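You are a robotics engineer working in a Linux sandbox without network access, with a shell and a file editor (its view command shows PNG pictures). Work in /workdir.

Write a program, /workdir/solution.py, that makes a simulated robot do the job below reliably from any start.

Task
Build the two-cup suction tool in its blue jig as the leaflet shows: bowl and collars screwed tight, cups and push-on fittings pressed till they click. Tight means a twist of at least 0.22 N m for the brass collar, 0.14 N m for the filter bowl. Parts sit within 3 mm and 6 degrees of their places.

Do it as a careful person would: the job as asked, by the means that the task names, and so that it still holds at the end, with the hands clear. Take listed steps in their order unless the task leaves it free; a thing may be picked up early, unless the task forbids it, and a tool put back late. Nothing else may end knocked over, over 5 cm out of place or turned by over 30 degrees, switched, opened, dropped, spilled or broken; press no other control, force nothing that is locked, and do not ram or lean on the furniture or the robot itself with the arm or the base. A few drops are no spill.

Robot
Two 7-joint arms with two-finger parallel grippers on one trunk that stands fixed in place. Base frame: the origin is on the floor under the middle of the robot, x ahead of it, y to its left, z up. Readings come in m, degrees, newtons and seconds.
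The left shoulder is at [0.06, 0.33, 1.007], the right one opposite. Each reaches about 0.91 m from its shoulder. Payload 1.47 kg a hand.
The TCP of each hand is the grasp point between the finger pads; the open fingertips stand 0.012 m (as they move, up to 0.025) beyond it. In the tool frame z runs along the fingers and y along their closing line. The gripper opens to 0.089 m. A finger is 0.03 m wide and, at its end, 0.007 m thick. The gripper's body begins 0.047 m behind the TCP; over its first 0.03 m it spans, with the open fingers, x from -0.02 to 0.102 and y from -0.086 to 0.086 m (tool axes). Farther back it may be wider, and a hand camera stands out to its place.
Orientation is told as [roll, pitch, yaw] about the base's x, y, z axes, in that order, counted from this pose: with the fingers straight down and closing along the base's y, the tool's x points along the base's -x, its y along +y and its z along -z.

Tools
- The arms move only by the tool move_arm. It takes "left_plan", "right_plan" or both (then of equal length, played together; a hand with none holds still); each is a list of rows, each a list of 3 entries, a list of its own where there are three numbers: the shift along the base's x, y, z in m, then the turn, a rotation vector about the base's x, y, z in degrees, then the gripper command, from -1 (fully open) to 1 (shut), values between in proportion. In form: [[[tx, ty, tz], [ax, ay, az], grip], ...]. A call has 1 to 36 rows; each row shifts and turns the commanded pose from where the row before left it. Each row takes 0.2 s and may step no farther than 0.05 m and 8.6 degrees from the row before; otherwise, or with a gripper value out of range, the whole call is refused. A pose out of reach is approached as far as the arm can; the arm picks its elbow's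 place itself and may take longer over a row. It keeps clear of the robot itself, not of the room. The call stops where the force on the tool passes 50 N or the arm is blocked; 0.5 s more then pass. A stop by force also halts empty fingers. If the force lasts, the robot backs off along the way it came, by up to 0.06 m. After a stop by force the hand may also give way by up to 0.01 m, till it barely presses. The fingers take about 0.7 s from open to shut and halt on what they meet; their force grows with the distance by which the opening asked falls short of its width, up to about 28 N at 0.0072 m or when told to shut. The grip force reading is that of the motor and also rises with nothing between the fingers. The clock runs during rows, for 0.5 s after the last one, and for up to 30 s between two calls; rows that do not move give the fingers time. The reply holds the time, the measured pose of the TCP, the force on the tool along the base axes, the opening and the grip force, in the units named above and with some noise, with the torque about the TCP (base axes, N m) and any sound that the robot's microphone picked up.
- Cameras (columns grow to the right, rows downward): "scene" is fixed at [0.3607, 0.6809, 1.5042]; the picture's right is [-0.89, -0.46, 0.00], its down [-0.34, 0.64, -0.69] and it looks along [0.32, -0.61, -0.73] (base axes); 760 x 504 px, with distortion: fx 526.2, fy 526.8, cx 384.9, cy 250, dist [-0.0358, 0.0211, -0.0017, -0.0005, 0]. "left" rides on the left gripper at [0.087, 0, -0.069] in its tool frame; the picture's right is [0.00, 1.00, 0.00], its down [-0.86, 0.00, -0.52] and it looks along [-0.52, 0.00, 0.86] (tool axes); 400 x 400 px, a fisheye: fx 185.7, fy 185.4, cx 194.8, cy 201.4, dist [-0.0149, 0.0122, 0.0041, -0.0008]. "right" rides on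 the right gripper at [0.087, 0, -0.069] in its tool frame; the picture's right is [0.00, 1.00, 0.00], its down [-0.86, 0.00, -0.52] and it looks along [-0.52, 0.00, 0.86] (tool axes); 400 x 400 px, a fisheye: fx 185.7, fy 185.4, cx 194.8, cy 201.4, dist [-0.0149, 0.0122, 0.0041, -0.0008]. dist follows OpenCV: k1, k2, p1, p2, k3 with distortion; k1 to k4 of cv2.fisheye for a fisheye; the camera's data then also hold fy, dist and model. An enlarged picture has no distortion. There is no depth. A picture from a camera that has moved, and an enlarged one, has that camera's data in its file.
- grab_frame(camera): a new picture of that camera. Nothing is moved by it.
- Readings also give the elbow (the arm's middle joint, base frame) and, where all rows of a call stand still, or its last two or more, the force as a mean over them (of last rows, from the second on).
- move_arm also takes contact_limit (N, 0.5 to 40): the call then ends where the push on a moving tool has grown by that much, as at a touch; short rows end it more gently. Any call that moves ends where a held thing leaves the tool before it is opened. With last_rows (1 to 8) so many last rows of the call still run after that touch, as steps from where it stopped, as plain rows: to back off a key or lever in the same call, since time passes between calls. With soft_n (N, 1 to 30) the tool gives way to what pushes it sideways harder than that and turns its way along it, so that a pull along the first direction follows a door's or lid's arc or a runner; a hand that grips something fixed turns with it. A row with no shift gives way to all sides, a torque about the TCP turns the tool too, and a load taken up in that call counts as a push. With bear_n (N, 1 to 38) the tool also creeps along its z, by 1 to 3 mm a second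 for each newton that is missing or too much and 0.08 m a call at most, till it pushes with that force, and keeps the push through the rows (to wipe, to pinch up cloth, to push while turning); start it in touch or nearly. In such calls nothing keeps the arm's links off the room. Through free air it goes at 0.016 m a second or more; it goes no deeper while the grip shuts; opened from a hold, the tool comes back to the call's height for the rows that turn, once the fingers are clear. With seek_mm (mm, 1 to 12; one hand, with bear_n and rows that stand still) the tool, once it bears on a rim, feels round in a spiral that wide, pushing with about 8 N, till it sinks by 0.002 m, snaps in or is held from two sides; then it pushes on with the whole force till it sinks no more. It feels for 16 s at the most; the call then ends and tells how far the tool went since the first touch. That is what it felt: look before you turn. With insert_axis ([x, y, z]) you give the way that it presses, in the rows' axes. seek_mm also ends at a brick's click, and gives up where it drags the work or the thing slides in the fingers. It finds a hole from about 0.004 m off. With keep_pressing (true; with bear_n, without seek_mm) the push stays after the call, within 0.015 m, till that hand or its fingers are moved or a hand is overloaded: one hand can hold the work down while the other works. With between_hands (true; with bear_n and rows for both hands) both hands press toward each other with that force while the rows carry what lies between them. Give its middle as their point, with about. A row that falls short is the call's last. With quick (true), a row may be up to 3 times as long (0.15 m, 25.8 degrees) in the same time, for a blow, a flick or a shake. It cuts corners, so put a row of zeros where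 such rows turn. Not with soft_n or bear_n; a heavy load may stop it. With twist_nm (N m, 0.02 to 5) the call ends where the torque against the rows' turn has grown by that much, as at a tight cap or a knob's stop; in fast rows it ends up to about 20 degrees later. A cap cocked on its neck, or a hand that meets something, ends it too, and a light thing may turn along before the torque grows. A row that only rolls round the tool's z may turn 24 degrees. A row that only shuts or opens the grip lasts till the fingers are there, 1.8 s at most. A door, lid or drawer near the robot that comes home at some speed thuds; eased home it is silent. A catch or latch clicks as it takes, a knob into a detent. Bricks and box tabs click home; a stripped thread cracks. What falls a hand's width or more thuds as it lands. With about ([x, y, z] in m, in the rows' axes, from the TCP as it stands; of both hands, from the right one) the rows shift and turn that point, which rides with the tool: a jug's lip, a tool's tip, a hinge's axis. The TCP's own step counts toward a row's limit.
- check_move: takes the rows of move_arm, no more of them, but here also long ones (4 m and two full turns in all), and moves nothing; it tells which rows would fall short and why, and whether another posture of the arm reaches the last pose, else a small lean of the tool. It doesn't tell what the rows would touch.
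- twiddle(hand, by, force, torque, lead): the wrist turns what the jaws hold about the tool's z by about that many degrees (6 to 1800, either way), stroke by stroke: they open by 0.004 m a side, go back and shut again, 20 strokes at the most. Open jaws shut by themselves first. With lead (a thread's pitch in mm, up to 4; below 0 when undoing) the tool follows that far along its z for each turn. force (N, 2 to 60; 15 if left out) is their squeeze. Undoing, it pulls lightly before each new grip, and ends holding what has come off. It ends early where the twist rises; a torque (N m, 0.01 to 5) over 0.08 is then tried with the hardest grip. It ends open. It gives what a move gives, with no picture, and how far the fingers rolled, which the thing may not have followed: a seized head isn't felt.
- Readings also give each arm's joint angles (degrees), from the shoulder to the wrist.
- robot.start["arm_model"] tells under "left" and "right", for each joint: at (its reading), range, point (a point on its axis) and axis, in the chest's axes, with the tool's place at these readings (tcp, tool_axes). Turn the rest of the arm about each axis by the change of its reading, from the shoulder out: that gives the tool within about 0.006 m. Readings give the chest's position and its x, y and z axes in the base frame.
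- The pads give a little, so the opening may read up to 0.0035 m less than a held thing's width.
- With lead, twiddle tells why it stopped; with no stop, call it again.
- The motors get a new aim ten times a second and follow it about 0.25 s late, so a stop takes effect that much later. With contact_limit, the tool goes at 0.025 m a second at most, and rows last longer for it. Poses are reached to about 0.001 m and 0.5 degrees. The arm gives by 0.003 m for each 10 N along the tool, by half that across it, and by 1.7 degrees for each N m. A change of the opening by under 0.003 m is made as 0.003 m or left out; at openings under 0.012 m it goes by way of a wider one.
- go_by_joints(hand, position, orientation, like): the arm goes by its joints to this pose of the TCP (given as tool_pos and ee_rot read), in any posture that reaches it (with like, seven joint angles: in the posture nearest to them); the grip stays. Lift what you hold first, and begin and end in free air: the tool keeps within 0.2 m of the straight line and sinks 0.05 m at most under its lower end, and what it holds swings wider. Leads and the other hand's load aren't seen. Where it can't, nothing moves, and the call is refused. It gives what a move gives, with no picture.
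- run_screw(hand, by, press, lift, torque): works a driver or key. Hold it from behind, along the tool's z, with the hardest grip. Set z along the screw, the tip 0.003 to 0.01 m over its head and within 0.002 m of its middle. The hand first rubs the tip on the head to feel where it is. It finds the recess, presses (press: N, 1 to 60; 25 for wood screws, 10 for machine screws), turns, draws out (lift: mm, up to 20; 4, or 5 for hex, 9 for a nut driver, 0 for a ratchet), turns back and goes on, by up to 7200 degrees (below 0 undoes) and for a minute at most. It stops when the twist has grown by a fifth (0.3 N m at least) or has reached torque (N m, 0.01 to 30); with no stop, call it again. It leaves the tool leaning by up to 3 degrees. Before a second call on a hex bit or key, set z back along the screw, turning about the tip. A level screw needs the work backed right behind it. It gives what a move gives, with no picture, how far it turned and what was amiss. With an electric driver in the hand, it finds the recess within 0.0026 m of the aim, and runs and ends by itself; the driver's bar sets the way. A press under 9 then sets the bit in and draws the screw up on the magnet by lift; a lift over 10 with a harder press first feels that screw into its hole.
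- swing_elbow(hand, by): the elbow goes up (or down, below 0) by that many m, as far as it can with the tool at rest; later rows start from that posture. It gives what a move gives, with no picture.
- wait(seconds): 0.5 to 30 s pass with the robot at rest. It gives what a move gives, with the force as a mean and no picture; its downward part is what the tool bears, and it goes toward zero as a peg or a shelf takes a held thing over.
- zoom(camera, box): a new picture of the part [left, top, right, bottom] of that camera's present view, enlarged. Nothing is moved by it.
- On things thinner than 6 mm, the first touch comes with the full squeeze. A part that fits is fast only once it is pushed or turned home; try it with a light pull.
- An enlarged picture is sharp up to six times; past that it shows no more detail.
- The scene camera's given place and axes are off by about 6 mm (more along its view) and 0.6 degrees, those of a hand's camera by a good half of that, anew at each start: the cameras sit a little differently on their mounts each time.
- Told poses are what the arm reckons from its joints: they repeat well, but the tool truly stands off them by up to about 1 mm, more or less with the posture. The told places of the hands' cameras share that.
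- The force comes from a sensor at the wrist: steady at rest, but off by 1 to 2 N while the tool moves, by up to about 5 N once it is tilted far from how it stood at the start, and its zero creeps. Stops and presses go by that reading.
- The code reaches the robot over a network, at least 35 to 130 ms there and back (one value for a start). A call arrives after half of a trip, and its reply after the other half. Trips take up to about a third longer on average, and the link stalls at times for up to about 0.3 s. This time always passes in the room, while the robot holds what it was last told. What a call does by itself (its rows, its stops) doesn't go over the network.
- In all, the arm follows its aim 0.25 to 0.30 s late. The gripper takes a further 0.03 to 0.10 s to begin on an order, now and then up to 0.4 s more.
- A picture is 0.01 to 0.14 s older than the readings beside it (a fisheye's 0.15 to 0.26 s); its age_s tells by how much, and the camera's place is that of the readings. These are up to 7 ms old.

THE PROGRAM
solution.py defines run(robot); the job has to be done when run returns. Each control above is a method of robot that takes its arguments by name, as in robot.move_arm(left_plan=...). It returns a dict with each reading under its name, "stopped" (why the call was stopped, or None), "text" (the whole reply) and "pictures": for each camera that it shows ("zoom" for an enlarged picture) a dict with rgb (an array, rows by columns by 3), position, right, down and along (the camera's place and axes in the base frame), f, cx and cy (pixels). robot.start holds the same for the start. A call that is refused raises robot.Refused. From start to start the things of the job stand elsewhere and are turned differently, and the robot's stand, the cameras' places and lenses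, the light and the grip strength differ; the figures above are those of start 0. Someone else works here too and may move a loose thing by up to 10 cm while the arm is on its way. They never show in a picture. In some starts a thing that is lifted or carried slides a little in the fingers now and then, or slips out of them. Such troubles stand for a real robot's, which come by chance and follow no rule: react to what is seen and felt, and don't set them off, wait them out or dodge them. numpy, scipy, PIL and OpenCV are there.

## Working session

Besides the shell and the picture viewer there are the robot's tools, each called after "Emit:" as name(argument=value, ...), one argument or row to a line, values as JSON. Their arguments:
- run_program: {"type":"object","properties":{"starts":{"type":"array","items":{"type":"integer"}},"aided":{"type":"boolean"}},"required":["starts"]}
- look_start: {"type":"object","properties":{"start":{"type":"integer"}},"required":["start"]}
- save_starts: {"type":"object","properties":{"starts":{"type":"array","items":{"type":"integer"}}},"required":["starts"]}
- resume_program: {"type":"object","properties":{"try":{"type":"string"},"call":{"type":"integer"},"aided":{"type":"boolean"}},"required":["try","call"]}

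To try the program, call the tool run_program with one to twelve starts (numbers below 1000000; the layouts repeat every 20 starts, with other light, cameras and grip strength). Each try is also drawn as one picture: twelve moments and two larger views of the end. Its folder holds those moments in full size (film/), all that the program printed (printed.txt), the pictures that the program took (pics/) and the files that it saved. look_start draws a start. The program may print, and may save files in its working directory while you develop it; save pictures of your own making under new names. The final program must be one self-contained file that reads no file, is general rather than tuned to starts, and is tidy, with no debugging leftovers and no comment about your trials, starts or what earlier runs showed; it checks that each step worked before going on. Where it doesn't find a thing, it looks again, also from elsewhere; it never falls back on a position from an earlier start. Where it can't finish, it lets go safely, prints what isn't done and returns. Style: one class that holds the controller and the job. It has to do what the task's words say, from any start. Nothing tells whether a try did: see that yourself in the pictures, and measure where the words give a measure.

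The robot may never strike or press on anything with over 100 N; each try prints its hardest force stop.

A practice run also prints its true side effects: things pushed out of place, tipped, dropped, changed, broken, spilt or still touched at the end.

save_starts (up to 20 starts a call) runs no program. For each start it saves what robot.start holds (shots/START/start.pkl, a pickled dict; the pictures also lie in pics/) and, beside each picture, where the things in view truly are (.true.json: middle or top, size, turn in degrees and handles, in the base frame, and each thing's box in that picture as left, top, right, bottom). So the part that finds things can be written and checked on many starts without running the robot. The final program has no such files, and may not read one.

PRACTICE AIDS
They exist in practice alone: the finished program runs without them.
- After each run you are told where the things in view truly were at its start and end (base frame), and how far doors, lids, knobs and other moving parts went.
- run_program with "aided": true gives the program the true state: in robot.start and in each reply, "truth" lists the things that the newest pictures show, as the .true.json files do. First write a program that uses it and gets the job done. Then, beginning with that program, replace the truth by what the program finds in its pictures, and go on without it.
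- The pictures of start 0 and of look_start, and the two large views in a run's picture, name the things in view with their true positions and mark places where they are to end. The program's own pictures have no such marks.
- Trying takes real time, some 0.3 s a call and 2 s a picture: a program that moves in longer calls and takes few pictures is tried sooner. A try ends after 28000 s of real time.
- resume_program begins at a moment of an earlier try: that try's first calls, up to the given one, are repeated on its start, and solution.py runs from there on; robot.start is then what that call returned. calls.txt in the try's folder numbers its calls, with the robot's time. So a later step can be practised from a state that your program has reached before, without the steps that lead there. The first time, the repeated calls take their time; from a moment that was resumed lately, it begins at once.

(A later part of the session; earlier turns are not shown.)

View /workdir/runs/065_start206/film.png

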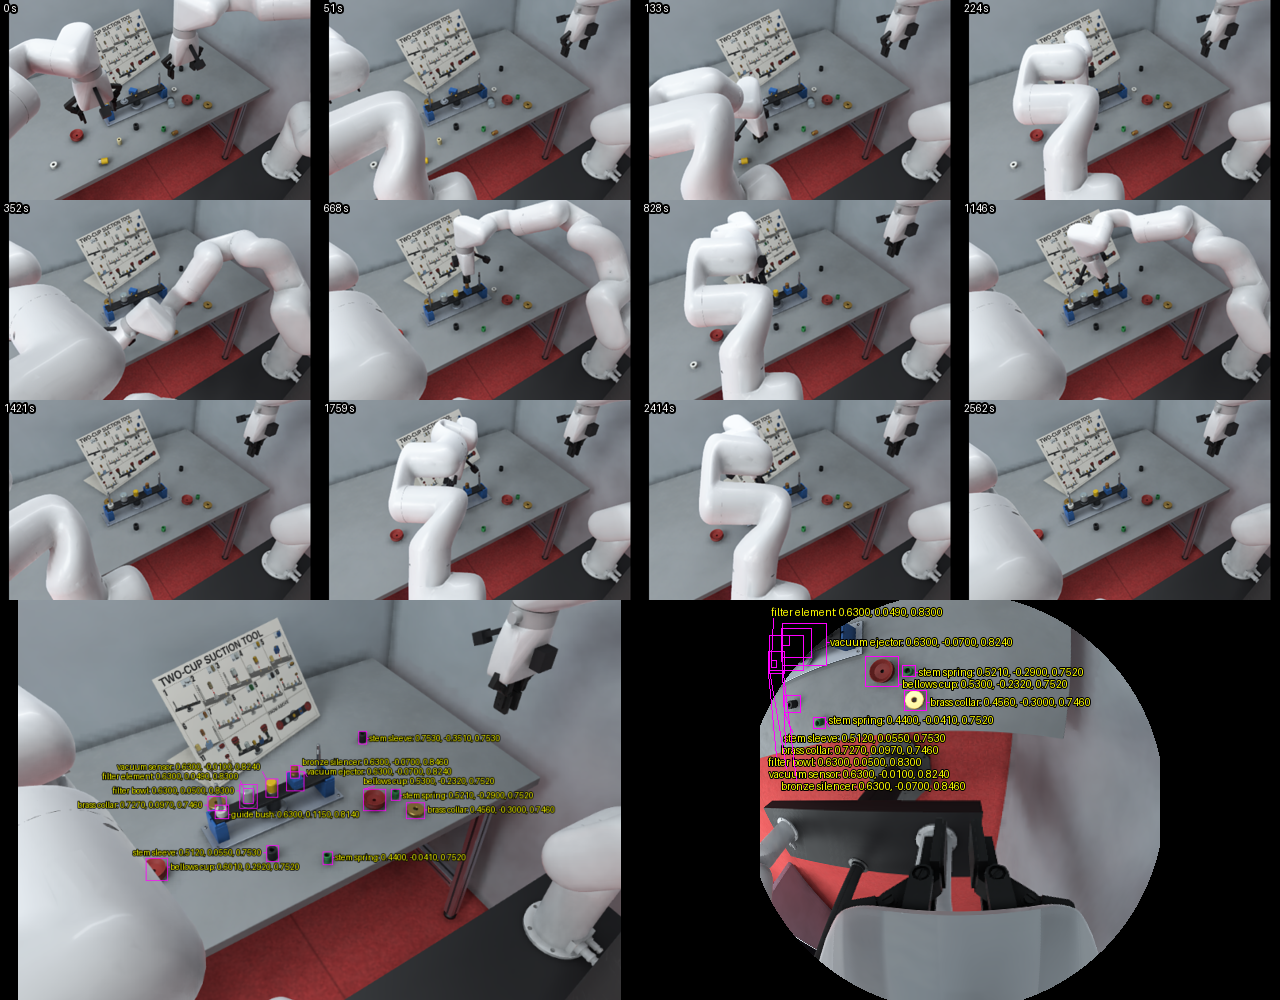

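View /workdir/runs/065_start202/film.png

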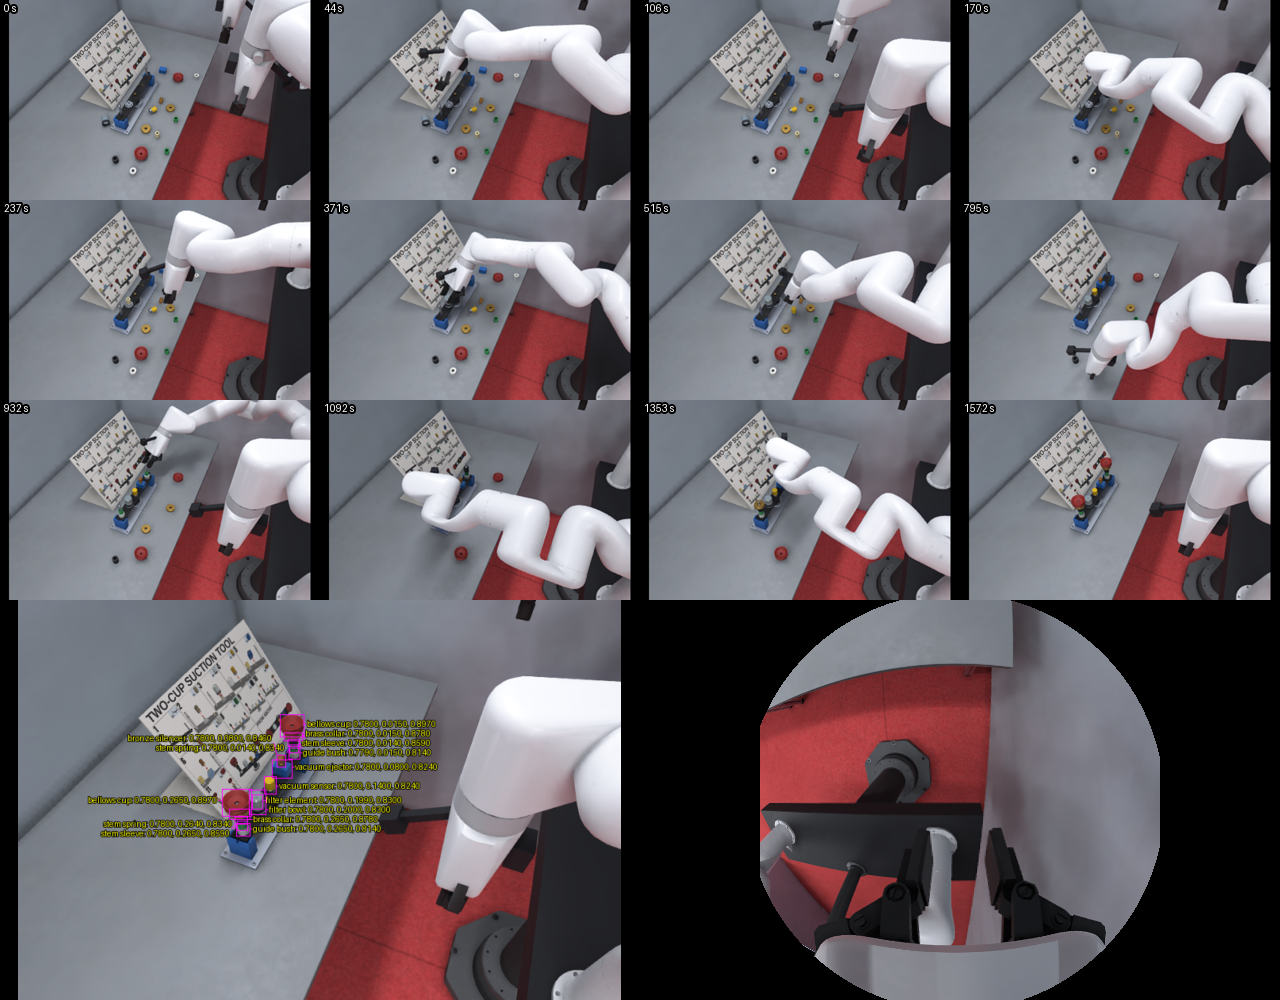

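```bash
cd /workdir/dev/src; wc -l *; cat p0_head* p0b*
```

```text
   232 p0_head.py
   255 p0b_kinds.py
   366 p1_motion.py
   103 p2_vision.py
    56 p3_look.py
   100 p4_find.py
   195 p5_parts.py
   281 p6_plan.py
   394 p7_act.py
   271 p8_job.py
    22 x_chaos.py
    17 x_collect.py
    10 x_e1.py
     8 x_e2.py
    66 x_log.py
    21 x_res.py
     3 x_run.py
  2400 total
"""Builds the two-cup suction tool in its jig, step by step as the leaflet shows.

A pose is (x, y, z, yaw, tilt): the TCP, the heading of the hand and its lean about the closing
line, in m and degrees. A body is a part, the jig or the leaflet: a kind, a position and axes.
"""
import re
from contextlib import suppress
from copy import copy
from functools import lru_cache
from itertools import combinations, product
from types import SimpleNamespace as Record

import cv2
import numpy as np
from scipy.optimize import least_squares
from scipy.spatial.transform import Rotation

MM = 0.001
UP = np.array([0.0, 0.0, 1.0])
HANDS = ("left", "right")
OPEN = 0.089
CAMERA_AT = np.array([0.087, 0.0, -0.069])
CAMERA_AXES = np.array([[0, 1, 0], [-0.8555, 0, -0.5178], [-0.5178, 0, 0.8555]]).T
UPRIGHT_ARM = [0, 0, 0, 90, 0, 70, 0]
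CORNERS = np.array(list(product((-1.0, 1.0), repeat=3)))
RINGS = np.array([[np.cos(a), np.sin(a), z] for a in np.arange(24) * np.pi / 12 for z in (-1, 1)])


def turn(vector):
    """The matrix of a rotation vector in degrees."""
    return Rotation.from_rotvec(vector, degrees=True).as_matrix()


def attitude(poses):
    """The tool's axes at one pose or many."""
    yaw, tilt = np.radians(poses[..., 3]), np.radians(poses[..., 4])
    cy, sy, ct, st = np.cos(yaw), np.sin(yaw), np.cos(tilt), np.sin(tilt)
    rows = [[-cy * ct, -sy, -cy * st], [-sy * ct, cy, -sy * st], [st, 0 * st, -ct]]
    return np.moveaxis(np.array(rows), (0, 1), (-2, -1))


def heading(vector):
    return np.degrees(np.arctan2(vector[..., 1], vector[..., 0]))


def unit(vectors):
    return vectors / (np.linalg.norm(vectors, axis=-1, keepdims=True) + 1e-12)


def wrap(angle):
    return (angle + 180) % 360 - 180


def raised(pose, height, way=UP):
    return pose + np.append(height * way, (0, 0))


def between(start, goal, pace=0.04, swing=7.5):
    """Evenly spaced poses after start, up to goal."""
    step = goal - start
    count = int(np.ceil(max(np.linalg.norm(step[:3]) / pace, np.hypot(*step[3:]) / swing, 1)))
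    return start + np.arange(1, count + 1)[:, None] / count * step


def box(xs, ys, zs, paint=None, axes=np.eye(3), origin=(0, 0, 0)):
    """A solid from its extents in mm."""
    low, high = np.sort(np.array([xs, ys, zs], float)).T * MM
    return Record(centre=np.array(origin) * MM + axes @ (low + high) / 2, axes=axes,
                  half=(high - low) / 2, round=False, paint=paint)


def drum(radius, zs, paint=None, x=0, y=0):
    """An upright cylinder, in mm."""
    solid = box((x - radius, x + radius), (y - radius, y + radius), zs, paint)
    solid.round = True
    return solid


def placed(solids, position, axes, margin=0.0):
    """The solids of a body, moved to its place and grown by a margin."""
    return [Record(centre=position + axes @ s.centre, axes=axes @ s.axes, half=s.half + margin,
                   round=s.round, paint=s.paint) for s in solids]


def distance(points, solid):
    """Signed distances of points from a solid."""
    local = (points - solid.centre) @ solid.axes
    if solid.round:
        over = np.stack([np.hypot(local[:, 0], local[:, 1]) - solid.half[0],
                         np.abs(local[:, 2]) - solid.half[2]], 1)
    else:
        over = np.abs(local) - solid.half
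    return np.linalg.norm(np.maximum(over, 0), axis=1) + np.minimum(over.max(1), 0)


def top_of(solid):
    return solid.centre[2] + np.abs(solid.axes[2]) @ solid.half


def skin(solid, spacing):
    """Points on the surface of a solid, its edges included."""
    counts = np.ceil(2 * solid.half / spacing).astype(int) + 1
    grid = np.stack(np.meshgrid(*(np.linspace(-1, 1, n) for n in counts)), -1).reshape(-1, 3)
    grid = grid[np.abs(grid).max(1) > 0.999]
    if solid.round:
        flat = grid[:, :2]
        flat *= (np.abs(flat).max(1) / np.maximum(np.hypot(*flat.T), 1e-9))[:, None]
    return solid.centre + (grid * solid.half) @ solid.axes.T


def fingertip(width):
    """How far the fingertips stand beyond the TCP at an opening."""
    return np.sqrt(0.055 ** 2 - (width / 2 - 0.009) ** 2) - 0.030


def hand_solids(width):
    """Fingers, links, body and camera of a hand, in the tool's axes."""
    half, tip = width / 2 / MM, fingertip(width) / MM
    knuckle = np.array([54 + 0.74 * half, np.interp(half, (0, 27, 45), (-41, -55, -72))])
    solids = [box((-27, 27), (-52, 52), (-82, -47)), box((-35, 35), (-52, 52), (-135, -82)),
              box((-58, -33), (-15, 15), (-120, -83)),
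              box((-14, 14), (-14, 14), (-27, 0), axes=turn([0, -31, 0]), origin=(84, 0, -73)),
              box((-60, 0), (-6, 6), (-6, 6), axes=turn([0, -33, 0]), origin=(82, 0, -90))]
    for side in (-1, 1):
        solids.append(box((-15.5, 15.5), side * np.array([half, half + 7]), (tip - 11, tip)))
        solids.append(box((-15.5, 15.5), side * np.array([half, half + 14]), (tip - 40, tip - 11)))
        solids.append(box((-15, 15), side * np.array([half, half + 18]), (-50, tip - 40)))
        for start in (np.array([half + 18, tip - 45]), np.array([50, knuckle[1] - 22])):
            span = (knuckle - start) * (side, 1)
            axes = turn([np.degrees(np.arctan2(span[1], span[0])), 0, 0])
            inward = side * (-10 if span[1] < 0 else 10)
            solids.append(box((-8, 8), (0, np.hypot(*span)), (0, inward), axes=axes,
                              origin=(0, side * start[0], start[1])))
    return solids


@lru_cache(maxsize=None)
def hand_points(millimetres):
    """Points on the outside of a hand at an opening."""
    return np.vstack([skin(solid, 0.007 if solid.centre[2] > -0.09 else 0.014)
                      for solid in hand_solids(millimetres * MM)])


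def hidden(points, eye, solids):
    """Which points lie behind or inside any of the solids, seen from the eye."""
    result = np.zeros(len(points), bool)
    for solid in solids:
        half = solid.half - 0.3 * MM
        if half.min() <= 0:
            continue
        start, ray = (eye - solid.centre) @ solid.axes, (points - eye) @ solid.axes + 1e-12
        ends = np.sort([(-half - start) / ray, (half - start) / ray], 0)
        enter, leave = ends[0].max(1), ends[1].min(1)
        if solid.round:
            a, b = (ray[:, :2] ** 2).sum(1), ray[:, :2] @ start[:2]
            square = b ** 2 - a * (start[:2] @ start[:2] - half[0] ** 2)
            root = np.sqrt(np.maximum(square, 0))
            enter, leave = np.maximum(enter, (-b - root) / a), np.minimum(leave, (-b + root) / a)
        result |= (enter < leave) & (enter < 1) & (leave > 0)
    return result


def contours(solid, eye, spacing):
    """Points on the edges and the outline of a solid, and the edges' directions there."""
    half, points, ways, lines = solid.half, [], [], []
    if solid.round:
        angles = np.linspace(0, 2 * np.pi, max(12, int(2 * np.pi * half[0] / spacing)), endpoint=False)
        ring = np.stack([np.cos(angles), np.sin(angles), 0 * angles], 1)
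        for level in {-half[2], half[2]}:
            points.append(ring * half[0] + level * UP)
            ways.append(np.cross(UP, ring))
        local = (eye - solid.centre) @ solid.axes
        spread = np.arccos(min(half[0] / np.hypot(*local[:2]), 1))
        for angle in np.arctan2(local[1], local[0]) + np.array([-spread, spread]):
            lines.append((half[0] * np.array([np.cos(angle), np.sin(angle), 0]), 2))
    else:
        lines = [(np.roll([0, a, b], axis) * half, axis) for axis in range(3) for a in (-1, 1) for b in (-1, 1)]
    for middle, axis in lines:
        count = int(2 * half[axis] / spacing)
        way = np.tile(np.eye(3)[axis], (count, 1))
        points.append(middle + way * ((np.arange(count)[:, None] + 0.5) / max(count, 1) * 2 - 1) * half[axis])
        ways.append(way)
    return solid.centre + np.vstack(points) @ solid.axes.T, np.vstack(ways) @ solid.axes.T


def pixels(view, points):
    local = (points - view.position) @ view.axes
    return view.f * local[..., :2] / np.maximum(local[..., 2:], 0.01) + view.middle


def sample(image, places):
    """The image's values at pixel places of any shape."""
    flat = places.reshape(-1, 2).astype(np.float32)
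    padded = np.vstack([flat, np.zeros((512 - len(flat) % 512, 2), np.float32)]).reshape(-1, 512, 2)
    values = cv2.remap(image, padded, None, cv2.INTER_LINEAR, borderMode=cv2.BORDER_REPLICATE)
    return values.reshape(-1, *image.shape[2:])[:len(flat)].reshape(*places.shape[:-1], *image.shape[2:])


def moved(points, change, pivot, axes=np.eye(3)):
    """Points after a shift (mm) and a turn (degrees) about a pivot, both told in the given axes."""
    return (points - pivot) @ turn(axes @ change[3:6]).T + pivot + axes @ change[:3] * MM


def shifted(body, change, pivot, axes=np.eye(3)):
    """A body after the same kind of change."""
    return Record(kind=body.kind, position=moved(body.position, change, pivot, axes),
                  axes=turn(axes @ change[3:6]) @ body.axes)


def grid(half, step, dimensions):
    return np.array(list(product(np.arange(-half, half + step / 2, step), repeat=dimensions)))


def on_level(view, places, level):
    """The points at a height that pixel places show."""
    rays = np.concatenate([(places - view.middle) / view.f, np.ones_like(places[..., :1])], -1) @ view.axes.T
    return view.position + rays * ((level - view.position[2]) / np.minimum(rays[..., 2:], -1e-3))


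def silhouette(view, solid):
    """The corners, in pixels, of the convex outline of a solid."""
    corners = (RINGS if solid.round else CORNERS) * solid.half @ solid.axes.T + solid.centre
    return cv2.convexHull(pixels(view, corners).astype(np.float32))[:, 0]


def cover(view, solids):
    """A mask of the pixels that solids take up."""
    mask = np.zeros(view.image.shape[:2], np.uint8)
    for solid in solids:
        if ((solid.centre - view.position) @ view.axes[:, 2]) > 0:
            cv2.fillConvexPoly(mask, np.round(16 * silhouette(view, solid)).astype(np.int32), 1, shift=4)
    return mask > 0


def stack(paint, radius, low, high, below=0.0, above=0.0, x=0, y=0):
    """A cylinder with chamfers at its lower and upper ends, in mm."""
    solids, middle = [drum(radius, (low + below, high - above), paint, x, y)], (low + high) / 2
    if below:
        solids.append(drum(radius - below, (low, middle), paint, x, y))
    if above:
        solids.append(drum(radius - above, (middle, high), paint, x, y))
    return solids


def bore(radius, *levels, x=0):
    """The rims of a hole."""
    return [drum(radius, (level, level), "hole", x) for level in levels]


def part(look, hull, **traits):
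    """A kind of part: how it looks, the room that it takes and how it is handled."""
    height = max(solid.centre[2] + solid.half[2] for solid in hull)
    return Record(**{"look": look, "hull": hull, "height": height, "girth": 2 * hull[0].half[:2],
                     "round": hull[0].round, "either_way": False, "mark": look[0].paint,
                     "squeeze": 0.01, "give": 0.001, **traits})


def tube(paint, radius, height, chamfer, hole, **traits):
    """A kind of part that is the same at both ends."""
    look = stack(paint, radius, 0, height, chamfer, chamfer) + bore(hole, 0, height)
    return part(look, [drum(radius, (0, height))], either_way=True, **traits)


BAR = ([box((-20, 20), (-147, 147), (-9.2, -0.8), "black"), drum(17.9, (0, 1.5), "steel", y=60)]
       + stack("steel", 13.3, 1.5, 9, 0, 0.8, y=60) + stack("steel", 4, 9, 23, 0, 1.2, y=60)
       + stack("brass", 5, 0, 10.5, 0, 1.5)
       + [s for x in (-10, 10) for s in stack("brass", 3, 0, 10.3, 0, 1.2, x, -60)]
       + [s for y in (-125, 125) for s in stack("steel", 5, 0, 78.5, y=y) + stack("steel", 4, 78.5, 91, 0, 1.2, y=y)])
STAND = [box((-44, 44), (-169, 169), (-66, -58), "steel"), drum(31.5, (-52, -44), "steel"),
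         drum(18, (-44, -10), "black")]
STAND += [box((-26.5, 26.5), (126 * side, 154 * side), (-58, -1), "blue") for side in (-1, 1)]
SCREWS = [drum(4, (-58, -55), x=x, y=y) for x in (-36, 36) for y in (-161, 161)]
KINDS = {
    "jig": Record(look=BAR, hull=BAR + STAND + SCREWS),
    "filter": tube("cream", 9, 30, 0.8, 4.9),
    "bush": tube("white", 13, 16, 0, 6.1),
    "spring": part([drum(9.6, (1.5, 22.5), "green")] + bore(6.1, 1.5, 22.5), [drum(9.8, (0, 24))], either_way=True),
    "sleeve": tube("black", 12, 26, 0.8, 5.8),
    "collar": tube("brass", 21, 12, 1, 6.3),
    "bowl": part([drum(17.2, (0, 12), "dark")] + stack("clear", 17, 12, 44, 0, 3) + bore(15.2, 0),
                 [drum(17.5, (0, 44))]),
    "sensor": part([drum(12, (0, 10), "steel")] + stack("yellow", 12, 10, 36, 0, 2) + bore(5, 0),
                   [drum(12, (0, 36))], mark="yellow"),
    "silencer": part([drum(9, (0, 8.3), "brass")] + stack("orange", 9, 8.3, 28, 0, 3) + bore(4, 0),
                     [drum(9, (0, 28))], mark="orange"),
    "ejector": part([box((-19, 19), (-13, 13), (0, 26), "blue"), drum(4, (26, 35), "brass")]
                    + bore(3, 0, x=-10) + bore(3, 0, x=10),
                    [box((-19, 19), (-13, 13), (0, 26)), drum(4, (26, 35))]),
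    "cup": part([drum(27, (7.3, 8.3), "red"), drum(18.7, (0, 7.8), "red"), drum(22, (7.8, 23.5), "red"),
                 drum(27, (23, 24), "red"), drum(25.4, (24, 24), "inner"), drum(18, (16.1, 16.1), "inner"),
                 drum(4.2, (14.2, 14.2), "inner")] + bore(4.3, 0),
                [drum(27, (0, 24))], squeeze=0.017, give=0.014),
}
SHEET = [box((-1, 1), (-210, 210), (0, 297), axes=turn([0, lean, 0]), origin=(x, 0, 0))
         for x, lean in ((0, 30), (297, -30))]
KINDS["leaflet"] = Record(hull=SHEET + [box((0, 297), (-210, 210), (0, 1))])
COUNTS = {"filter": 1, "bowl": 1, "sensor": 1, "ejector": 1, "silencer": 1,
          "bush": 2, "spring": 2, "sleeve": 2, "collar": 2, "cup": 2}


def step(kind, along, entry, rest, seat, bite=None, tips=12, click=False, twist=None, run=None):
    """A part's place along the bar, and the heights of its foot: at the pin's tip, let down, and home.

    It is safe on its pin once it has sunk by the bite, and is pressed with the fingertips so far
    apart. A thread runs for about so many degrees and is tightened to a twist in N m.
    """
    return Record(kind=kind, along=along * MM, entry=entry * MM, rest=rest * MM, seat=seat * MM,
                  bite=(bite or min((entry - rest) / 2, 22)) * MM, tips=tips * MM, click=click,
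                  twist=twist, run=run, foot=None, done=False)


def leaflet_steps():
    """The leaflet's steps in their order, each with the places that it fills."""
    steps = [[step("filter", 60, 23, 9, 9)], [step("bowl", 60, 39, 7, 2.2, bite=32, twist=0.19, run=1070)],
             [step("sensor", 0, 10.5, 1.2, 0, tips=0, click=True)],
             [step("ejector", -60, 10.3, 1.2, 0, tips=13, click=True)],
             [step("silencer", -60, 35, 27.2, 26, tips=0, click=True)]]
    stems = [("bush", 0, 0, {}), ("spring", 16, 16, {}), ("sleeve", 40, 40, {}),
             ("collar", 75.2, 66, {"twist": 0.29, "run": 2250}), ("cup", 79.2, 78, {"tips": 39, "click": True})]
    return steps + [[step(kind, y, 91, rest, seat, **how) for y in (125, -125)] for kind, rest, seat, how in stems]


TILTS = (0, 10, 20, 30, 40, -15, -30)
STEEP_TILTS = range(-40, 65, 5)
FLANKS = ((100, 120, 140), (220, 240, 260))
SKEWS = (0, -15, 15, -30, 30, 45)
BY_CORNER = (1, 1)
OFFSETS = [*product((0, -0.007, 0.007), (0, 0.55, 1)), BY_CORNER]
TIPPING_TILTS = (45, 55, 60, -45, -35, -30)
PECKS = [np.zeros(3)] + [far * turn([0, 0, angle])[0] for far, count in ((0.0018, 6), (0.0036, 9))
                         for angle in np.arange(count) * 360 / count]
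SLIDES = np.array([(x, 0, z, 0, 0, 0) for x, z in product(range(-20, 21), range(-4, 21)) if z <= 4 or x >= -2])
FLIPPED = np.radians(115)
HOVER = 0.07
LIFT = 0.022
GAP = 0.004
PAD = 0.0155
BENCH = 0.64
BAR_TOP = 0.066
PLATE_TOP = 0.008
HUES = np.array([[1 / 3, 1 / 3, 1 / 3], [1, 0, -1], [-0.5, 1, -0.5]]).T

# Each paint's brightness, red against blue and green against both, as logarithms of its ratio
# to the table's colour: their middles, then their spreads.
PAINTS = {
    "table": ((-0.04, 0.00, 0.00), (0.13, 0.022, 0.013)),
    "black": ((-0.8, 0.00, -0.01), (0.3, 0.03, 0.017)),
    "dark": ((-0.72, -0.02, -0.02), (0.25, 0.035, 0.02)),
    "steel": ((0.15, -0.01, -0.01), (0.4, 0.03, 0.016)),
    "clear": ((0.00, -0.08, 0.02), (0.18, 0.033, 0.015)),
    "white": ((0.25, 0.055, 0.008), (0.28, 0.025, 0.012)),
    "cream": ((0.00, 0.29, 0.075), (0.35, 0.06, 0.02)),
    "brass": ((0.00, 0.68, 0.16), (0.45, 0.17, 0.04)),
    "orange": ((-0.46, 0.82, 0.06), (0.16, 0.15, 0.035)),
    "yellow": ((-0.18, 1.28, 0.45), (0.22, 0.3, 0.13)),
    "ochre": ((-0.65, 0.88, 0.26), (0.18, 0.15, 0.05)),
    "red": ((-0.57, 0.82, -0.36), (0.25, 0.17, 0.08)),
    "green": ((-0.52, -0.18, 0.47), (0.3, 0.09, 0.15)),
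    "blue": ((-0.25, -0.70, 0.00), (0.3, 0.17, 0.045)),
}


def middle(body):
    return body.position + body.axes[:, 2] * KINDS[body.kind].height / 2


def solids_of(body, which="hull", margin=0.0):
    return placed(getattr(KINDS[body.kind], which), body.position, body.axes, margin)


def resting(kind, axes, point):
    """A part that rests in a given attitude with its middle above a point."""
    position = point + lift_of(kind, axes[2]) * UP - axes[:, 2] * KINDS[kind].height / 2
    return Record(kind=kind, position=position, axes=axes)


def postures(kind):
    """The attitudes in which a part can rest on the table, grouped by the face that is down."""
    known = KINDS[kind]
    ends = [np.eye(3)] if known.either_way else [np.eye(3), turn([180, 0, 0])]
    sides = [turn([90, 0, 0])] if known.round else [turn([90, 0, 0]), turn([0, 90, 0])]
    half, whole = ([turn([0, 0, yaw]) for yaw in range(0, span, 15)] for span in (180, 360))
    return ([[spin @ end for spin in (half[:1] if known.round else half)] for end in ends]
            + [[spin @ side for spin in (half if known.either_way else whole)] for side in sides])


def slopes(kind):
    """The attitudes in which a flat, round part can lean on something, grouped by their slope."""
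    known = KINDS[kind]
    angles = (25, 45, 65, 115, 135, 155)[:3 if known.either_way else 6] if known.girth.min() > 2 * known.height else ()
    return [[turn([0, 0, yaw]) @ turn([angle, 0, 0]) for yaw in range(0, 360, 20)] for angle in angles]


def lift_of(kind, normal):
    """The height of a resting part's middle, when a direction in its own axes points up."""
    known = KINDS[kind]
    return np.abs(normal) @ [*known.girth, known.height] / 2


def slimmest(kind):
    return min(*KINDS[kind].girth, KINDS[kind].height)


def upright(body):
    return body.axes[2, 2] > 0.97 or (KINDS[body.kind].either_way and body.axes[2, 2] < -0.97)


def on_round_end(body):
    return KINDS[body.kind].round and abs(body.axes[2, 2]) > 0.97


def leans(body):
    return 0.25 < abs(body.axes[2, 2]) <= 0.97


def in_hand(body, position, axes):
    """A body in the axes of a tool whose fingers have centred it."""
    held = Record(kind=body.kind, position=(body.position - position) @ axes, axes=axes.T @ body.axes)
    held.position[1] -= middle(held)[1]
    return held


def in_room(held, position, axes):
    return Record(kind=held.kind, position=position + axes @ held.position, axes=axes @ held.axes)


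def setting(held, normal, points, yaws):
    """The poses at which a held part rests on points, a direction in its own axes pointing up."""
    up = held.axes @ normal
    poses = np.zeros((len(yaws), 5))
    poses[:, 3], poses[:, 4] = yaws, np.degrees(np.arctan2(up[0], -up[2]))
    poses[:, :3] = points + lift_of(held.kind, normal) * UP - attitude(poses) @ middle(held)
    return poses


def touching(point, tips, yaws, tilts):
    """The poses at which the fingertips, so far apart, bear from above on a point."""
    poses = np.array([(0, 0, 0, yaw, tilt) for yaw in yaws for tilt in tilts], float).reshape(-1, 5)
    edge = np.outer(-np.sign(poses[:, 4]), (PAD, 0, 0)) + (0, 0, fingertip(tips))
    poses[:, :3] = point - (attitude(poses) @ edge[..., None])[..., 0]
    return poses


def behind(points, way, yaw, tilt, share):
    """The pose at which the shut fingers stand ready to shove a part's points, down to a share of its height."""
    low, high, across = points[:, 2].min(), points[:, 2].max(), np.cross(UP, way)
    fingers = hand_points(0) @ attitude(np.array([0, 0, 0, yaw, tilt])).T
    level = low + share * (high - low) - fingers[:, 2].min()
    fingers = fingers[fingers[:, 2] + level < high + 0.003]
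    lead = fingers[fingers @ way > (fingers @ way).max() - 0.002].mean(0)
    place = way * ((points @ way).min() - (fingers @ way).max() - GAP) + across * ((points.mean(0) - lead) @ across)
    return np.array([*place[:2], level, yaw, tilt])


def pinch(body, yaw, tilt, tipping=False, offset=(0, 0)):
    """How the hand takes a resting part from a side: to carry it as it is, or to tip it over.

    The pads reach as far over the part as keeps them off its support, before and after. Where
    there is no room for that, they stand off (so far ahead, and a share of the way up to the
    shallowest grip) or hold it by their corners.
    """
    block = solids_of(body)[0]
    pose, side = np.array([0, 0, 0, yaw, tilt], float), np.sign(tilt) or 1
    ahead, across, _ = attitude(pose * (1, 1, 1, 1, 0)).T
    standing = on_round_end(body)
    length, width = (2 * (block.half[0] if standing else np.abs(way @ block.axes) @ block.half)
                     for way in (ahead, across))
    if abs(across @ body.axes[:, 2]) > 0.5:
        block.centre = middle(body)
        width += (KINDS[body.kind].height - 2 * block.half[2]) * abs(across @ body.axes[:, 2])
    height = 2 * np.abs(block.axes[2]) @ block.half
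    sine, cosine, tip = abs(np.sin(np.radians(tilt))), np.cos(np.radians(tilt)), fingertip(width)
    if tipping:
        forward, low = length / 2 - max(0.0025, length - 0.036) - PAD * cosine, max(0.0015, height - 0.034)
    else:
        forward = PAD * (cosine - 1 + abs(tilt) / 45)
        low = max(0.002, height - 0.02) if standing or not block.round else 0.002
    highest = height / 2 - 0.004 if block.round and not standing else height - 0.007
    forward, low = forward + offset[0], low + offset[1] * (highest - low)
    if offset == BY_CORNER:
        forward, low = PAD * cosine - 0.003, max(height - 0.009, 0.002)
    pose[:3] = (block.centre + side * (forward - tip * sine) * ahead
                + (low - height / 2 + PAD * sine + tip * cosine) * UP)
    return Record(pose=pose, width=width, tipping=tipping, offset=offset, held=in_hand(body, pose[:3], attitude(pose)),
                  normal=(-side * ahead if tipping else UP) @ body.axes)
```

```bash
cd /workdir/dev/src; cat p1_motion*
```

```text
class Builder:
    """Drives both arms and their cameras through the job."""

    def __init__(self, robot):
        self.robot = robot
        self.now = robot.start
        self.clicked = False
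        self.last_seen = None
        self.errand = None
        self.shunned = []
        self.arms = {hand: self.describe_arm(hand) for hand in HANDS}
        self.table = Record(z=0.74, front=0.3, sides=(-0.54, 0.8))
        self.jig = None
        self.leaflet = None
        self.loose = []
        self.sought = set()
        self.steps = leaflet_steps()

    # ---- arms: readings and plain moves

    def describe_arm(self, hand):
        model, chest = self.robot.start["arm_model"][hand], np.array(self.now["chest position"])
        axes = np.array(model["axis"], float)
        points = np.array(model["point"]) + chest
        side = np.sign(points[0, 1])
        return Record(zero=np.radians(model["at"]), limits=np.radians(model["range"]).T,
                      points=points, axes=axes / np.linalg.norm(axes, axis=1)[:, None],
                      tcp=np.array(model["tcp"]) + chest, tool=np.array(model["tool_axes"]).T,
                      shoulder=points[0], rest=np.array([0.36, side * 0.39, 1.08, 180, 0]),
                      parked=False, yaw=180.0, way=UP, opening=OPEN, load=None, move=None, lens=None,
                      eye=np.zeros(6), jig=None, seat=None, tare=np.zeros((2, 3)))

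    def call(self, control, **arguments):
        reply = getattr(self.robot, control)(**arguments)
        if "left_tool_pos" in reply:
            self.now = reply
            self.clicked |= bool(re.search("heard:.*(snap|click)", reply["text"]))
        return reply

    def tool(self, hand):
        """The measured position and axes of the tool."""
        axes = Rotation.from_euler("xyz", self.now[hand + "_ee_rot"], degrees=True).as_matrix()
        return np.array(self.now[hand + "_tool_pos"]), axes * (-1, 1, -1)

    def pose(self, hand):
        """The measured pose, its yaw counted on from the last one asked for."""
        position, axes = self.tool(hand)
        yaw = self.arms[hand].yaw + wrap(heading(axes[:, 1]) - 90 - self.arms[hand].yaw)
        return np.array([*position, yaw, np.degrees(np.arctan2(axes[2, 0], -axes[2, 2]))])

    def joints(self, hand):
        return np.radians(self.now[hand + "_joint angles"])

    def width(self, hand):
        return self.now[hand + "_width"]

    def tare(self, hand):
        """Takes what the wrist of the resting hand reads as nothing."""
        self.arms[hand].tare = np.zeros((2, 3))
        self.arms[hand].tare = self.felt(hand, 0.5) @ self.tool(hand)[1]

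    def felt(self, hand, seconds=0.0):
        """Force and torque on the tool, after a wait."""
        if seconds:
            self.call("wait", seconds=seconds)
        reading = np.array([self.now[hand + "_force"], self.now[hand + "_moment"]])
        return reading - self.arms[hand].tare @ self.tool(hand)[1].T

    def play(self, hand, rows, **limits):
        """Plays rows of a shift and a turn; tells whether all of them ran."""
        command = 1 - 2 * self.arms[hand].opening / OPEN
        rows = [[[float(v) for v in shift], [float(v) for v in spin], float(command)]
                for shift, spin in rows]
        self.arms[hand].parked = False
        for first in range(0, len(rows), 36):
            if self.call("move_arm", **{hand + "_plan": rows[first:first + 36]}, **limits)["stopped"]:
                return False
        return True

    def rows(self, hand, poses):
        position, axes = self.tool(hand)
        places = np.vstack([position, poses[:, :3]])
        frames = np.concatenate([axes[None], attitude(poses)])
        spins = Rotation.from_matrix(frames[1:] @ frames[:-1].transpose(0, 2, 1))
        return list(zip(np.diff(places, axis=0), spins.as_rotvec(degrees=True)))

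    def move(self, hand, poses, settle=1, **limits):
        """Runs the tool through poses, one a row; tells whether it got to the last."""
        rows = self.rows(hand, poses) + [(np.zeros(3), np.zeros(3))] * settle
        done = self.play(hand, rows, **limits)
        if done:
            self.arms[hand].yaw = poses[-1, 3]
        else:
            nearest = np.abs(wrap(poses[:, 3] - self.pose(hand)[3])).argmin()
            self.arms[hand].yaw = poses[nearest, 3]
        return done

    def line(self, hand, goal, pace=0.04, **limits):
        return self.move(hand, between(self.pose(hand), goal, pace), **limits)

    def shift(self, hand, vector, pace=0.04, **limits):
        """Shifts the commanded pose, so that a push in force stays."""
        count = int(np.ceil(max(np.linalg.norm(vector) / pace, 1)))
        return self.play(hand, [(np.array(vector) / count, np.zeros(3))] * count, **limits)

    def grip(self, hand, opening):
        self.arms[hand].opening = float(np.clip(opening, 0, OPEN))
        self.shift(hand, np.zeros(3))

    # ---- arms: kinematics, clearance and travel

    def forward(self, hand, joints):
        """Tool position, tool axes, Jacobian and joint places for rows of joint angles."""
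        arm = self.arms[hand]
        frame, offset = np.tile(np.eye(3), (len(joints), 1, 1)), np.zeros((len(joints), 3))
        spins = Rotation.from_rotvec(((joints - arm.zero)[..., None] * arm.axes).reshape(-1, 3))
        spins = spins.as_matrix().reshape(-1, 7, 3, 3)
        axes, places = np.empty((2, len(joints), 7, 3))
        for i in range(7):
            axes[:, i], places[:, i] = frame @ arm.axes[i], frame @ arm.points[i] + offset
            frame = frame @ spins[:, i]
            offset = places[:, i] - frame @ arm.points[i]
        position = frame @ arm.tcp + offset
        jacobian = np.concatenate([np.cross(axes, position[:, None] - places), 0.3 * axes], 2)
        return position, frame @ arm.tool, jacobian.transpose(0, 2, 1), places

    def nearer(self, hand, joints, poses, straighten=0.0):
        """One least-norm step of the joints toward poses, and the miss before it."""
        position, axes, jacobian, _ = self.forward(hand, joints)
        spin = Rotation.from_matrix(attitude(poses) @ axes.transpose(0, 2, 1)).as_rotvec()
        miss = np.hstack([poses[:, :3] - position, 0.3 * spin])
        bias = -straighten * joints * (0, 0, 1, 0, 0, 0, 0)
        wanted = miss[..., None] - jacobian @ bias[..., None]
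        gram = jacobian @ jacobian.transpose(0, 2, 1) + 1e-4 * np.eye(6)
        step = bias + (jacobian.transpose(0, 2, 1) @ np.linalg.solve(gram, wanted))[..., 0]
        step /= np.maximum(np.abs(step).max(1, keepdims=True) / 0.6, 1)
        return joints + step, np.linalg.norm(miss, axis=1)

    def solve(self, hand, poses):
        """Elbow-up joint angles for poses, and their strain: infinite where out of reach."""
        joints = np.tile(np.radians(UPRIGHT_ARM), (len(poses), 1))
        position = self.forward(hand, joints[:1])[0][0]
        start = np.array([*position, 180, 0])
        for share in np.minimum(np.arange(1, 13) / 8, 1):
            joints, miss = self.nearer(hand, joints, start + share * (poses - start), 0.3)
        degrees = np.degrees(joints)
        strain = (np.maximum(70 - degrees[:, 3], 0) / 25) ** 2 + 2 * (degrees[:, 3] < 43) + (degrees[:, 2] / 50) ** 2
        strain += (degrees[:, 4] / 100) ** 2 + (np.maximum(np.abs(degrees[:, 6]) - 130, 0) / 40) ** 2
        return joints, np.where((miss < 0.002) & self.sound(hand, joints, 0.14), strain, np.inf)

    def follow(self, hand, joints, poses):
        """The joint angles that the arm takes through poses, or None if it cannot."""
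        joints, path = joints[None], []
        for pose in poses:
            for _ in range(6):
                joints, miss = self.nearer(hand, joints, pose[None])
                if miss[0] < 0.003:
                    break
            if miss[0] > 0.003 or (path and np.abs(joints[0] - path[-1]).max() > 0.7):
                return None
            path.append(joints[0])
        return np.array(path) if self.sound(hand, np.array(path), 0.04).all() else None

    def sound(self, hand, joints, spare):
        """Whether postures keep off the joints' limits and the arm's links off the room."""
        low, high = self.arms[hand].limits
        good = ((joints > low + spare) & (joints < high - spare)).all(1)
        good &= joints[:, 3] > np.radians(21) + spare / 2
        position, axes, _, places = self.forward(hand, joints)
        elbow, wrist, along = places[:, 3], places[:, 4], axes[..., 2]
        balls = [(elbow, 0.085), ((elbow + wrist) / 2, 0.08), (wrist, 0.085),
                 (position - 0.25 * along, 0.055), (position - 0.17 * along, 0.05)]
        solids = self.obstacles()
        for centre, radius in balls:
            good &= centre[:, 2] - radius > self.table.z + 0.01
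            good &= centre[:, 1] - radius > self.table.sides[0]
            good &= self.gap(centre[:, None], solids, radius + 0.01) > radius
        return good

    def obstacles(self, without=()):
        """The solids of all that is known to stand on the table, with margins."""
        if self.jig is None:
            return [box((300, 1300), (-900, 900), (700, 930)), box((820, 1300), (-900, 900), (700, 1040))]
        bodies = [(self.jig, 0.0015), (self.leaflet, 0.01)]
        bodies += [(part, 0.0015) for part in self.mounted(without)] + [(part, 0.002) for part in self.loose]
        return [solid for body, margin in bodies if body and not any(body is other for other in without)
                for solid in solids_of(body, margin=margin)]

    def on_bar(self, site, foot):
        """The part of a site with its foot at a height above the bar."""
        return Record(kind=site.kind, position=self.jig.position + self.jig.axes @ (0, site.along, foot),
                      axes=self.jig.axes)

    def mounted(self, without=()):
        return [self.on_bar(site, site.foot) for sites in self.steps for site in sites
                if site.foot is not None and not any(site is other for other in without)]

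    @staticmethod
    def gap(clouds, solids, far):
        """The least distance from each cloud of points to any solid, up to far."""
        least = np.full(len(clouds), far, float)
        points = clouds.reshape(-1, 3)
        low, high = points.min(0), points.max(0)
        for solid in solids:
            reach = np.abs(solid.axes) @ solid.half + far
            if (solid.centre + reach < low).any() or (solid.centre - reach > high).any():
                continue
            near = np.flatnonzero(points[:, 2] < solid.centre[2] + reach[2])
            near = near[(np.abs(points[near, :2] - solid.centre[:2]) < reach[:2]).all(1)]
            if len(near):
                np.minimum.at(least, near // clouds.shape[1], distance(points[near], solid))
        return least

    def clearance(self, poses, points, without=(), far=0.015):
        """How far points that ride with the tool stay from the things on the table."""
        clouds = poses[:, None, :3] + points @ attitude(poses).transpose(0, 2, 1)
        return np.minimum(self.gap(clouds, self.obstacles(without), far), clouds[..., 2].min(1) - self.table.z)

    def outline(self, hand):
        """Points on the hand and on what it holds."""
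        points, load = hand_points(round(self.width(hand) / MM)), self.arms[hand].load
        return points if load is None else np.vstack([points, self.cargo(load)])

    @staticmethod
    def cargo(body):
        return np.vstack([skin(s, 0.007) for s in solids_of(body)])

    def skimming(self, start, goal, points):
        """The corner poses of the straight way from start to goal that stays lowest."""
        track = np.vstack([start, between(start, goal, 0.02)])
        track[:, 2], tight = min(start[2], goal[2]), np.arange(len(track))
        for _ in range(20):
            tight = tight[self.clearance(track[tight], points) < 0.0145]
            if not len(tight):
                break
            track[tight, 2] += 0.012
        levels = np.pad(track[:, 2], 1, mode="edge")
        levels = np.max([levels[:-2], levels[1:-1], levels[2:]], 0)
        levels[[0, -1]] = np.maximum(levels[[0, -1]], (start[2], goal[2]))
        track[:, 2] = np.minimum(np.maximum.accumulate(levels), np.maximum.accumulate(levels[::-1])[::-1])
        return [track[0], *track[1:-1][np.abs(np.diff(track[:, 2], 2)) > 1e-6], track[-1], goal]

    def plain_ways(self, hand, start, goal, points):
        """Lists of corner poses from start to goal, the plainest first; a load is carried low."""
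        shoulder = self.arms[hand].shoulder

        def drawn_in(pose, level):
            arm = pose[:2] - shoulder[:2]
            x, y = shoulder[:2] + arm * min(1, 0.55 / np.linalg.norm(arm))
            return np.array([max(x, self.table.front + 0.13) if self.arms[hand].load else x, y, level, pose[3], 0])

        def above(pose, level, backward):
            way = -attitude(pose)[:, 2] if backward else UP
            return pose + np.append(way * max(level - pose[2], 0) / way[2], (0, 0))

        if self.arms[hand].load:
            yield self.skimming(start, goal, points)
        levels = self.table.z + np.array([0.13, 0.17, 0.2, 0.23, 0.27, 0.34])
        levels = [max(start[2], goal[2]), *levels[levels > min(start[2], goal[2])]]
        for backward, level in product((False, True), levels):
            over_start, over_goal = above(start, level, backward), above(goal, level, backward)
            inner = [drawn_in(start, over_start[2]), drawn_in(goal, over_goal[2])]
            yield [over_start, over_goal, goal]
            yield [over_start, drawn_in((start + goal) / 2, max(over_start[2], over_goal[2])), over_goal, goal]
            yield [over_start, *inner, over_goal, goal]
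            yield [*inner, goal]

    def sidesteps(self, hand, pose, points):
        """Where an arm is too stretched to rise far from a pose: the best clear steps toward its shoulder."""
        if np.isfinite(self.solve(hand, raised(pose, 0.12)[None])[1][0]):
            return []
        inward = heading(self.arms[hand].shoulder - pose[:3])
        poses = np.array([raised(pose, 1, far * turn([0, 0, inward + angle])[:, 0] + up * UP)
                          for far, angle, up in product((0.06, 0.12), range(-75, 76, 15), (0, 0.025))])
        strain = self.solve(hand, raised(poses, 0.08))[1]
        room = np.array([self.clearance(between(pose, aside, 0.01), points).min() for aside in poses])
        costs = strain - 1000 * room
        return poses[np.argsort(costs)[:min(np.isfinite(costs).sum(), 2)]]

    def ways(self, hand, start, goal, points):
        yield from self.plain_ways(hand, start, goal, points)
        for aside in self.sidesteps(hand, start, points):
            yield from ([aside, *corners] for corners in self.plain_ways(hand, aside, goal, points))
        for aside in self.sidesteps(hand, goal, points):
            yield from ([*corners, goal] for corners in self.plain_ways(hand, start, aside, points))

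    def routes(self, hand, joints, start, goal, points):
        """The clear ways from start to goal as rows of poses; last those that are tight or swivel the elbow."""
        margin, awkward = min(0.012, self.clearance(np.array([start, goal]), points).min() - MM), []
        for corners in self.ways(hand, start, goal, points):
            legs = [(a, b) for a, b in zip([start] + corners, corners) if np.abs(a - b).max() > 1e-4]
            legs = legs or [(start, goal)]
            poses = np.vstack([np.vstack([between(a, b, 0.03 if self.arms[hand].load else 0.04), b]) for a, b in legs])
            room = min(self.clearance(between(a, b, 0.015, 6), points).min() for a, b in legs)
            path = self.follow(hand, joints, poses) if room >= min(margin, 0.005) else None
            if path is None or path[:, 3].min() < min(0.65, joints[3] - 0.06, path[-1, 3] - 0.06):
                continue
            if abs(joints[4]) < FLIPPED < abs(path[-1, 4]):
                continue
            if room >= margin and abs(path[-1, 2]) < 0.9:
                yield poses
            else:
                awkward.append((room, poses))
        yield from (poses for _, poses in sorted(awkward, key=lambda way: -way[0]))

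    def in_reach(self, hand, poses):
        """Asks the robot whether it would get through poses."""
        stride = -(-len(poses) // 36)
        rows = self.rows(hand, poses[::-stride][::-1])
        plan = [[shift.tolist(), spin.tolist(), 0] for shift, spin in rows]
        return "fall short" not in self.robot.check_move(**{hand + "_plan": plan})["text"]

    def travel(self, hand, goal, must=True):
        """Takes a hand through free air to a pose, with the other hand out of its way.

        From here on the jig stands where this hand last saw it: the arms differ by some millimetres.
        """
        self.park(HANDS[1 - HANDS.index(hand)])
        self.errand, self.jig = (hand, goal), self.arms[hand].jig or self.jig
        return self.run_to(hand, goal, must)

    def run_to(self, hand, goal, must=True):
        """Takes a hand to a pose by the first clear way; tells whether there was one."""
        self.unwind(hand)
        for poses in self.routes(hand, self.joints(hand), self.pose(hand), goal, self.outline(hand)):
            if self.in_reach(hand, poses):
                self.arms[hand].way = UP
                if self.move(hand, poses, settle=2):
                    return True
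                raise RuntimeError(f"the {hand} arm was stopped on its way: {self.now['stopped']}")
        if must:
            raise RuntimeError(f"the {hand} arm has no clear way")
        return False

    def square_up(self, hand):
        """Takes a hand that stands high above the table by its joints to its rest pose."""
        arm = self.arms[hand]
        posture = self.solve(hand, arm.rest[None])[0][0]
        if np.abs(self.joints(hand) - posture).max() > 0.2:
            self.call("go_by_joints", hand=hand, position=arm.rest[:3].tolist(),
                      orientation=[0, 0, 180], like=np.degrees(posture).tolist())
        arm.yaw = 180.0

    def unwind(self, hand):
        """Turns back the wrist of an empty hand if it has flipped over, and raises an elbow that has swivelled."""
        if abs(self.joints(hand)[4]) > FLIPPED and self.arms[hand].load is None:
            self.line(hand, raised(self.pose(hand), max(self.table.z + 0.3 - self.pose(hand)[2], 0)))
            if self.pose(hand)[2] > self.table.z + 0.24:
                with suppress(self.robot.Refused):
                    self.square_up(hand)
        if abs(self.joints(hand)[2]) > 0.45:
            self.call("swing_elbow", hand=hand, by=0.3)

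    def park(self, hand):
        """Brings an arm to its rest pose, elbow up."""
        arm = self.arms[hand]
        if arm.parked:
            return
        x, y, z, yaw, _ = self.pose(hand)
        among_things = z < self.table.z + (0.29 if self.jig else 0.24) or x > 0.65
        if among_things and not self.run_to(hand, arm.rest, must=False):
            self.run_to(hand, np.array([min(x, 0.55), y, arm.rest[2], yaw, 0]))
        self.square_up(hand)
        arm.parked = True
```

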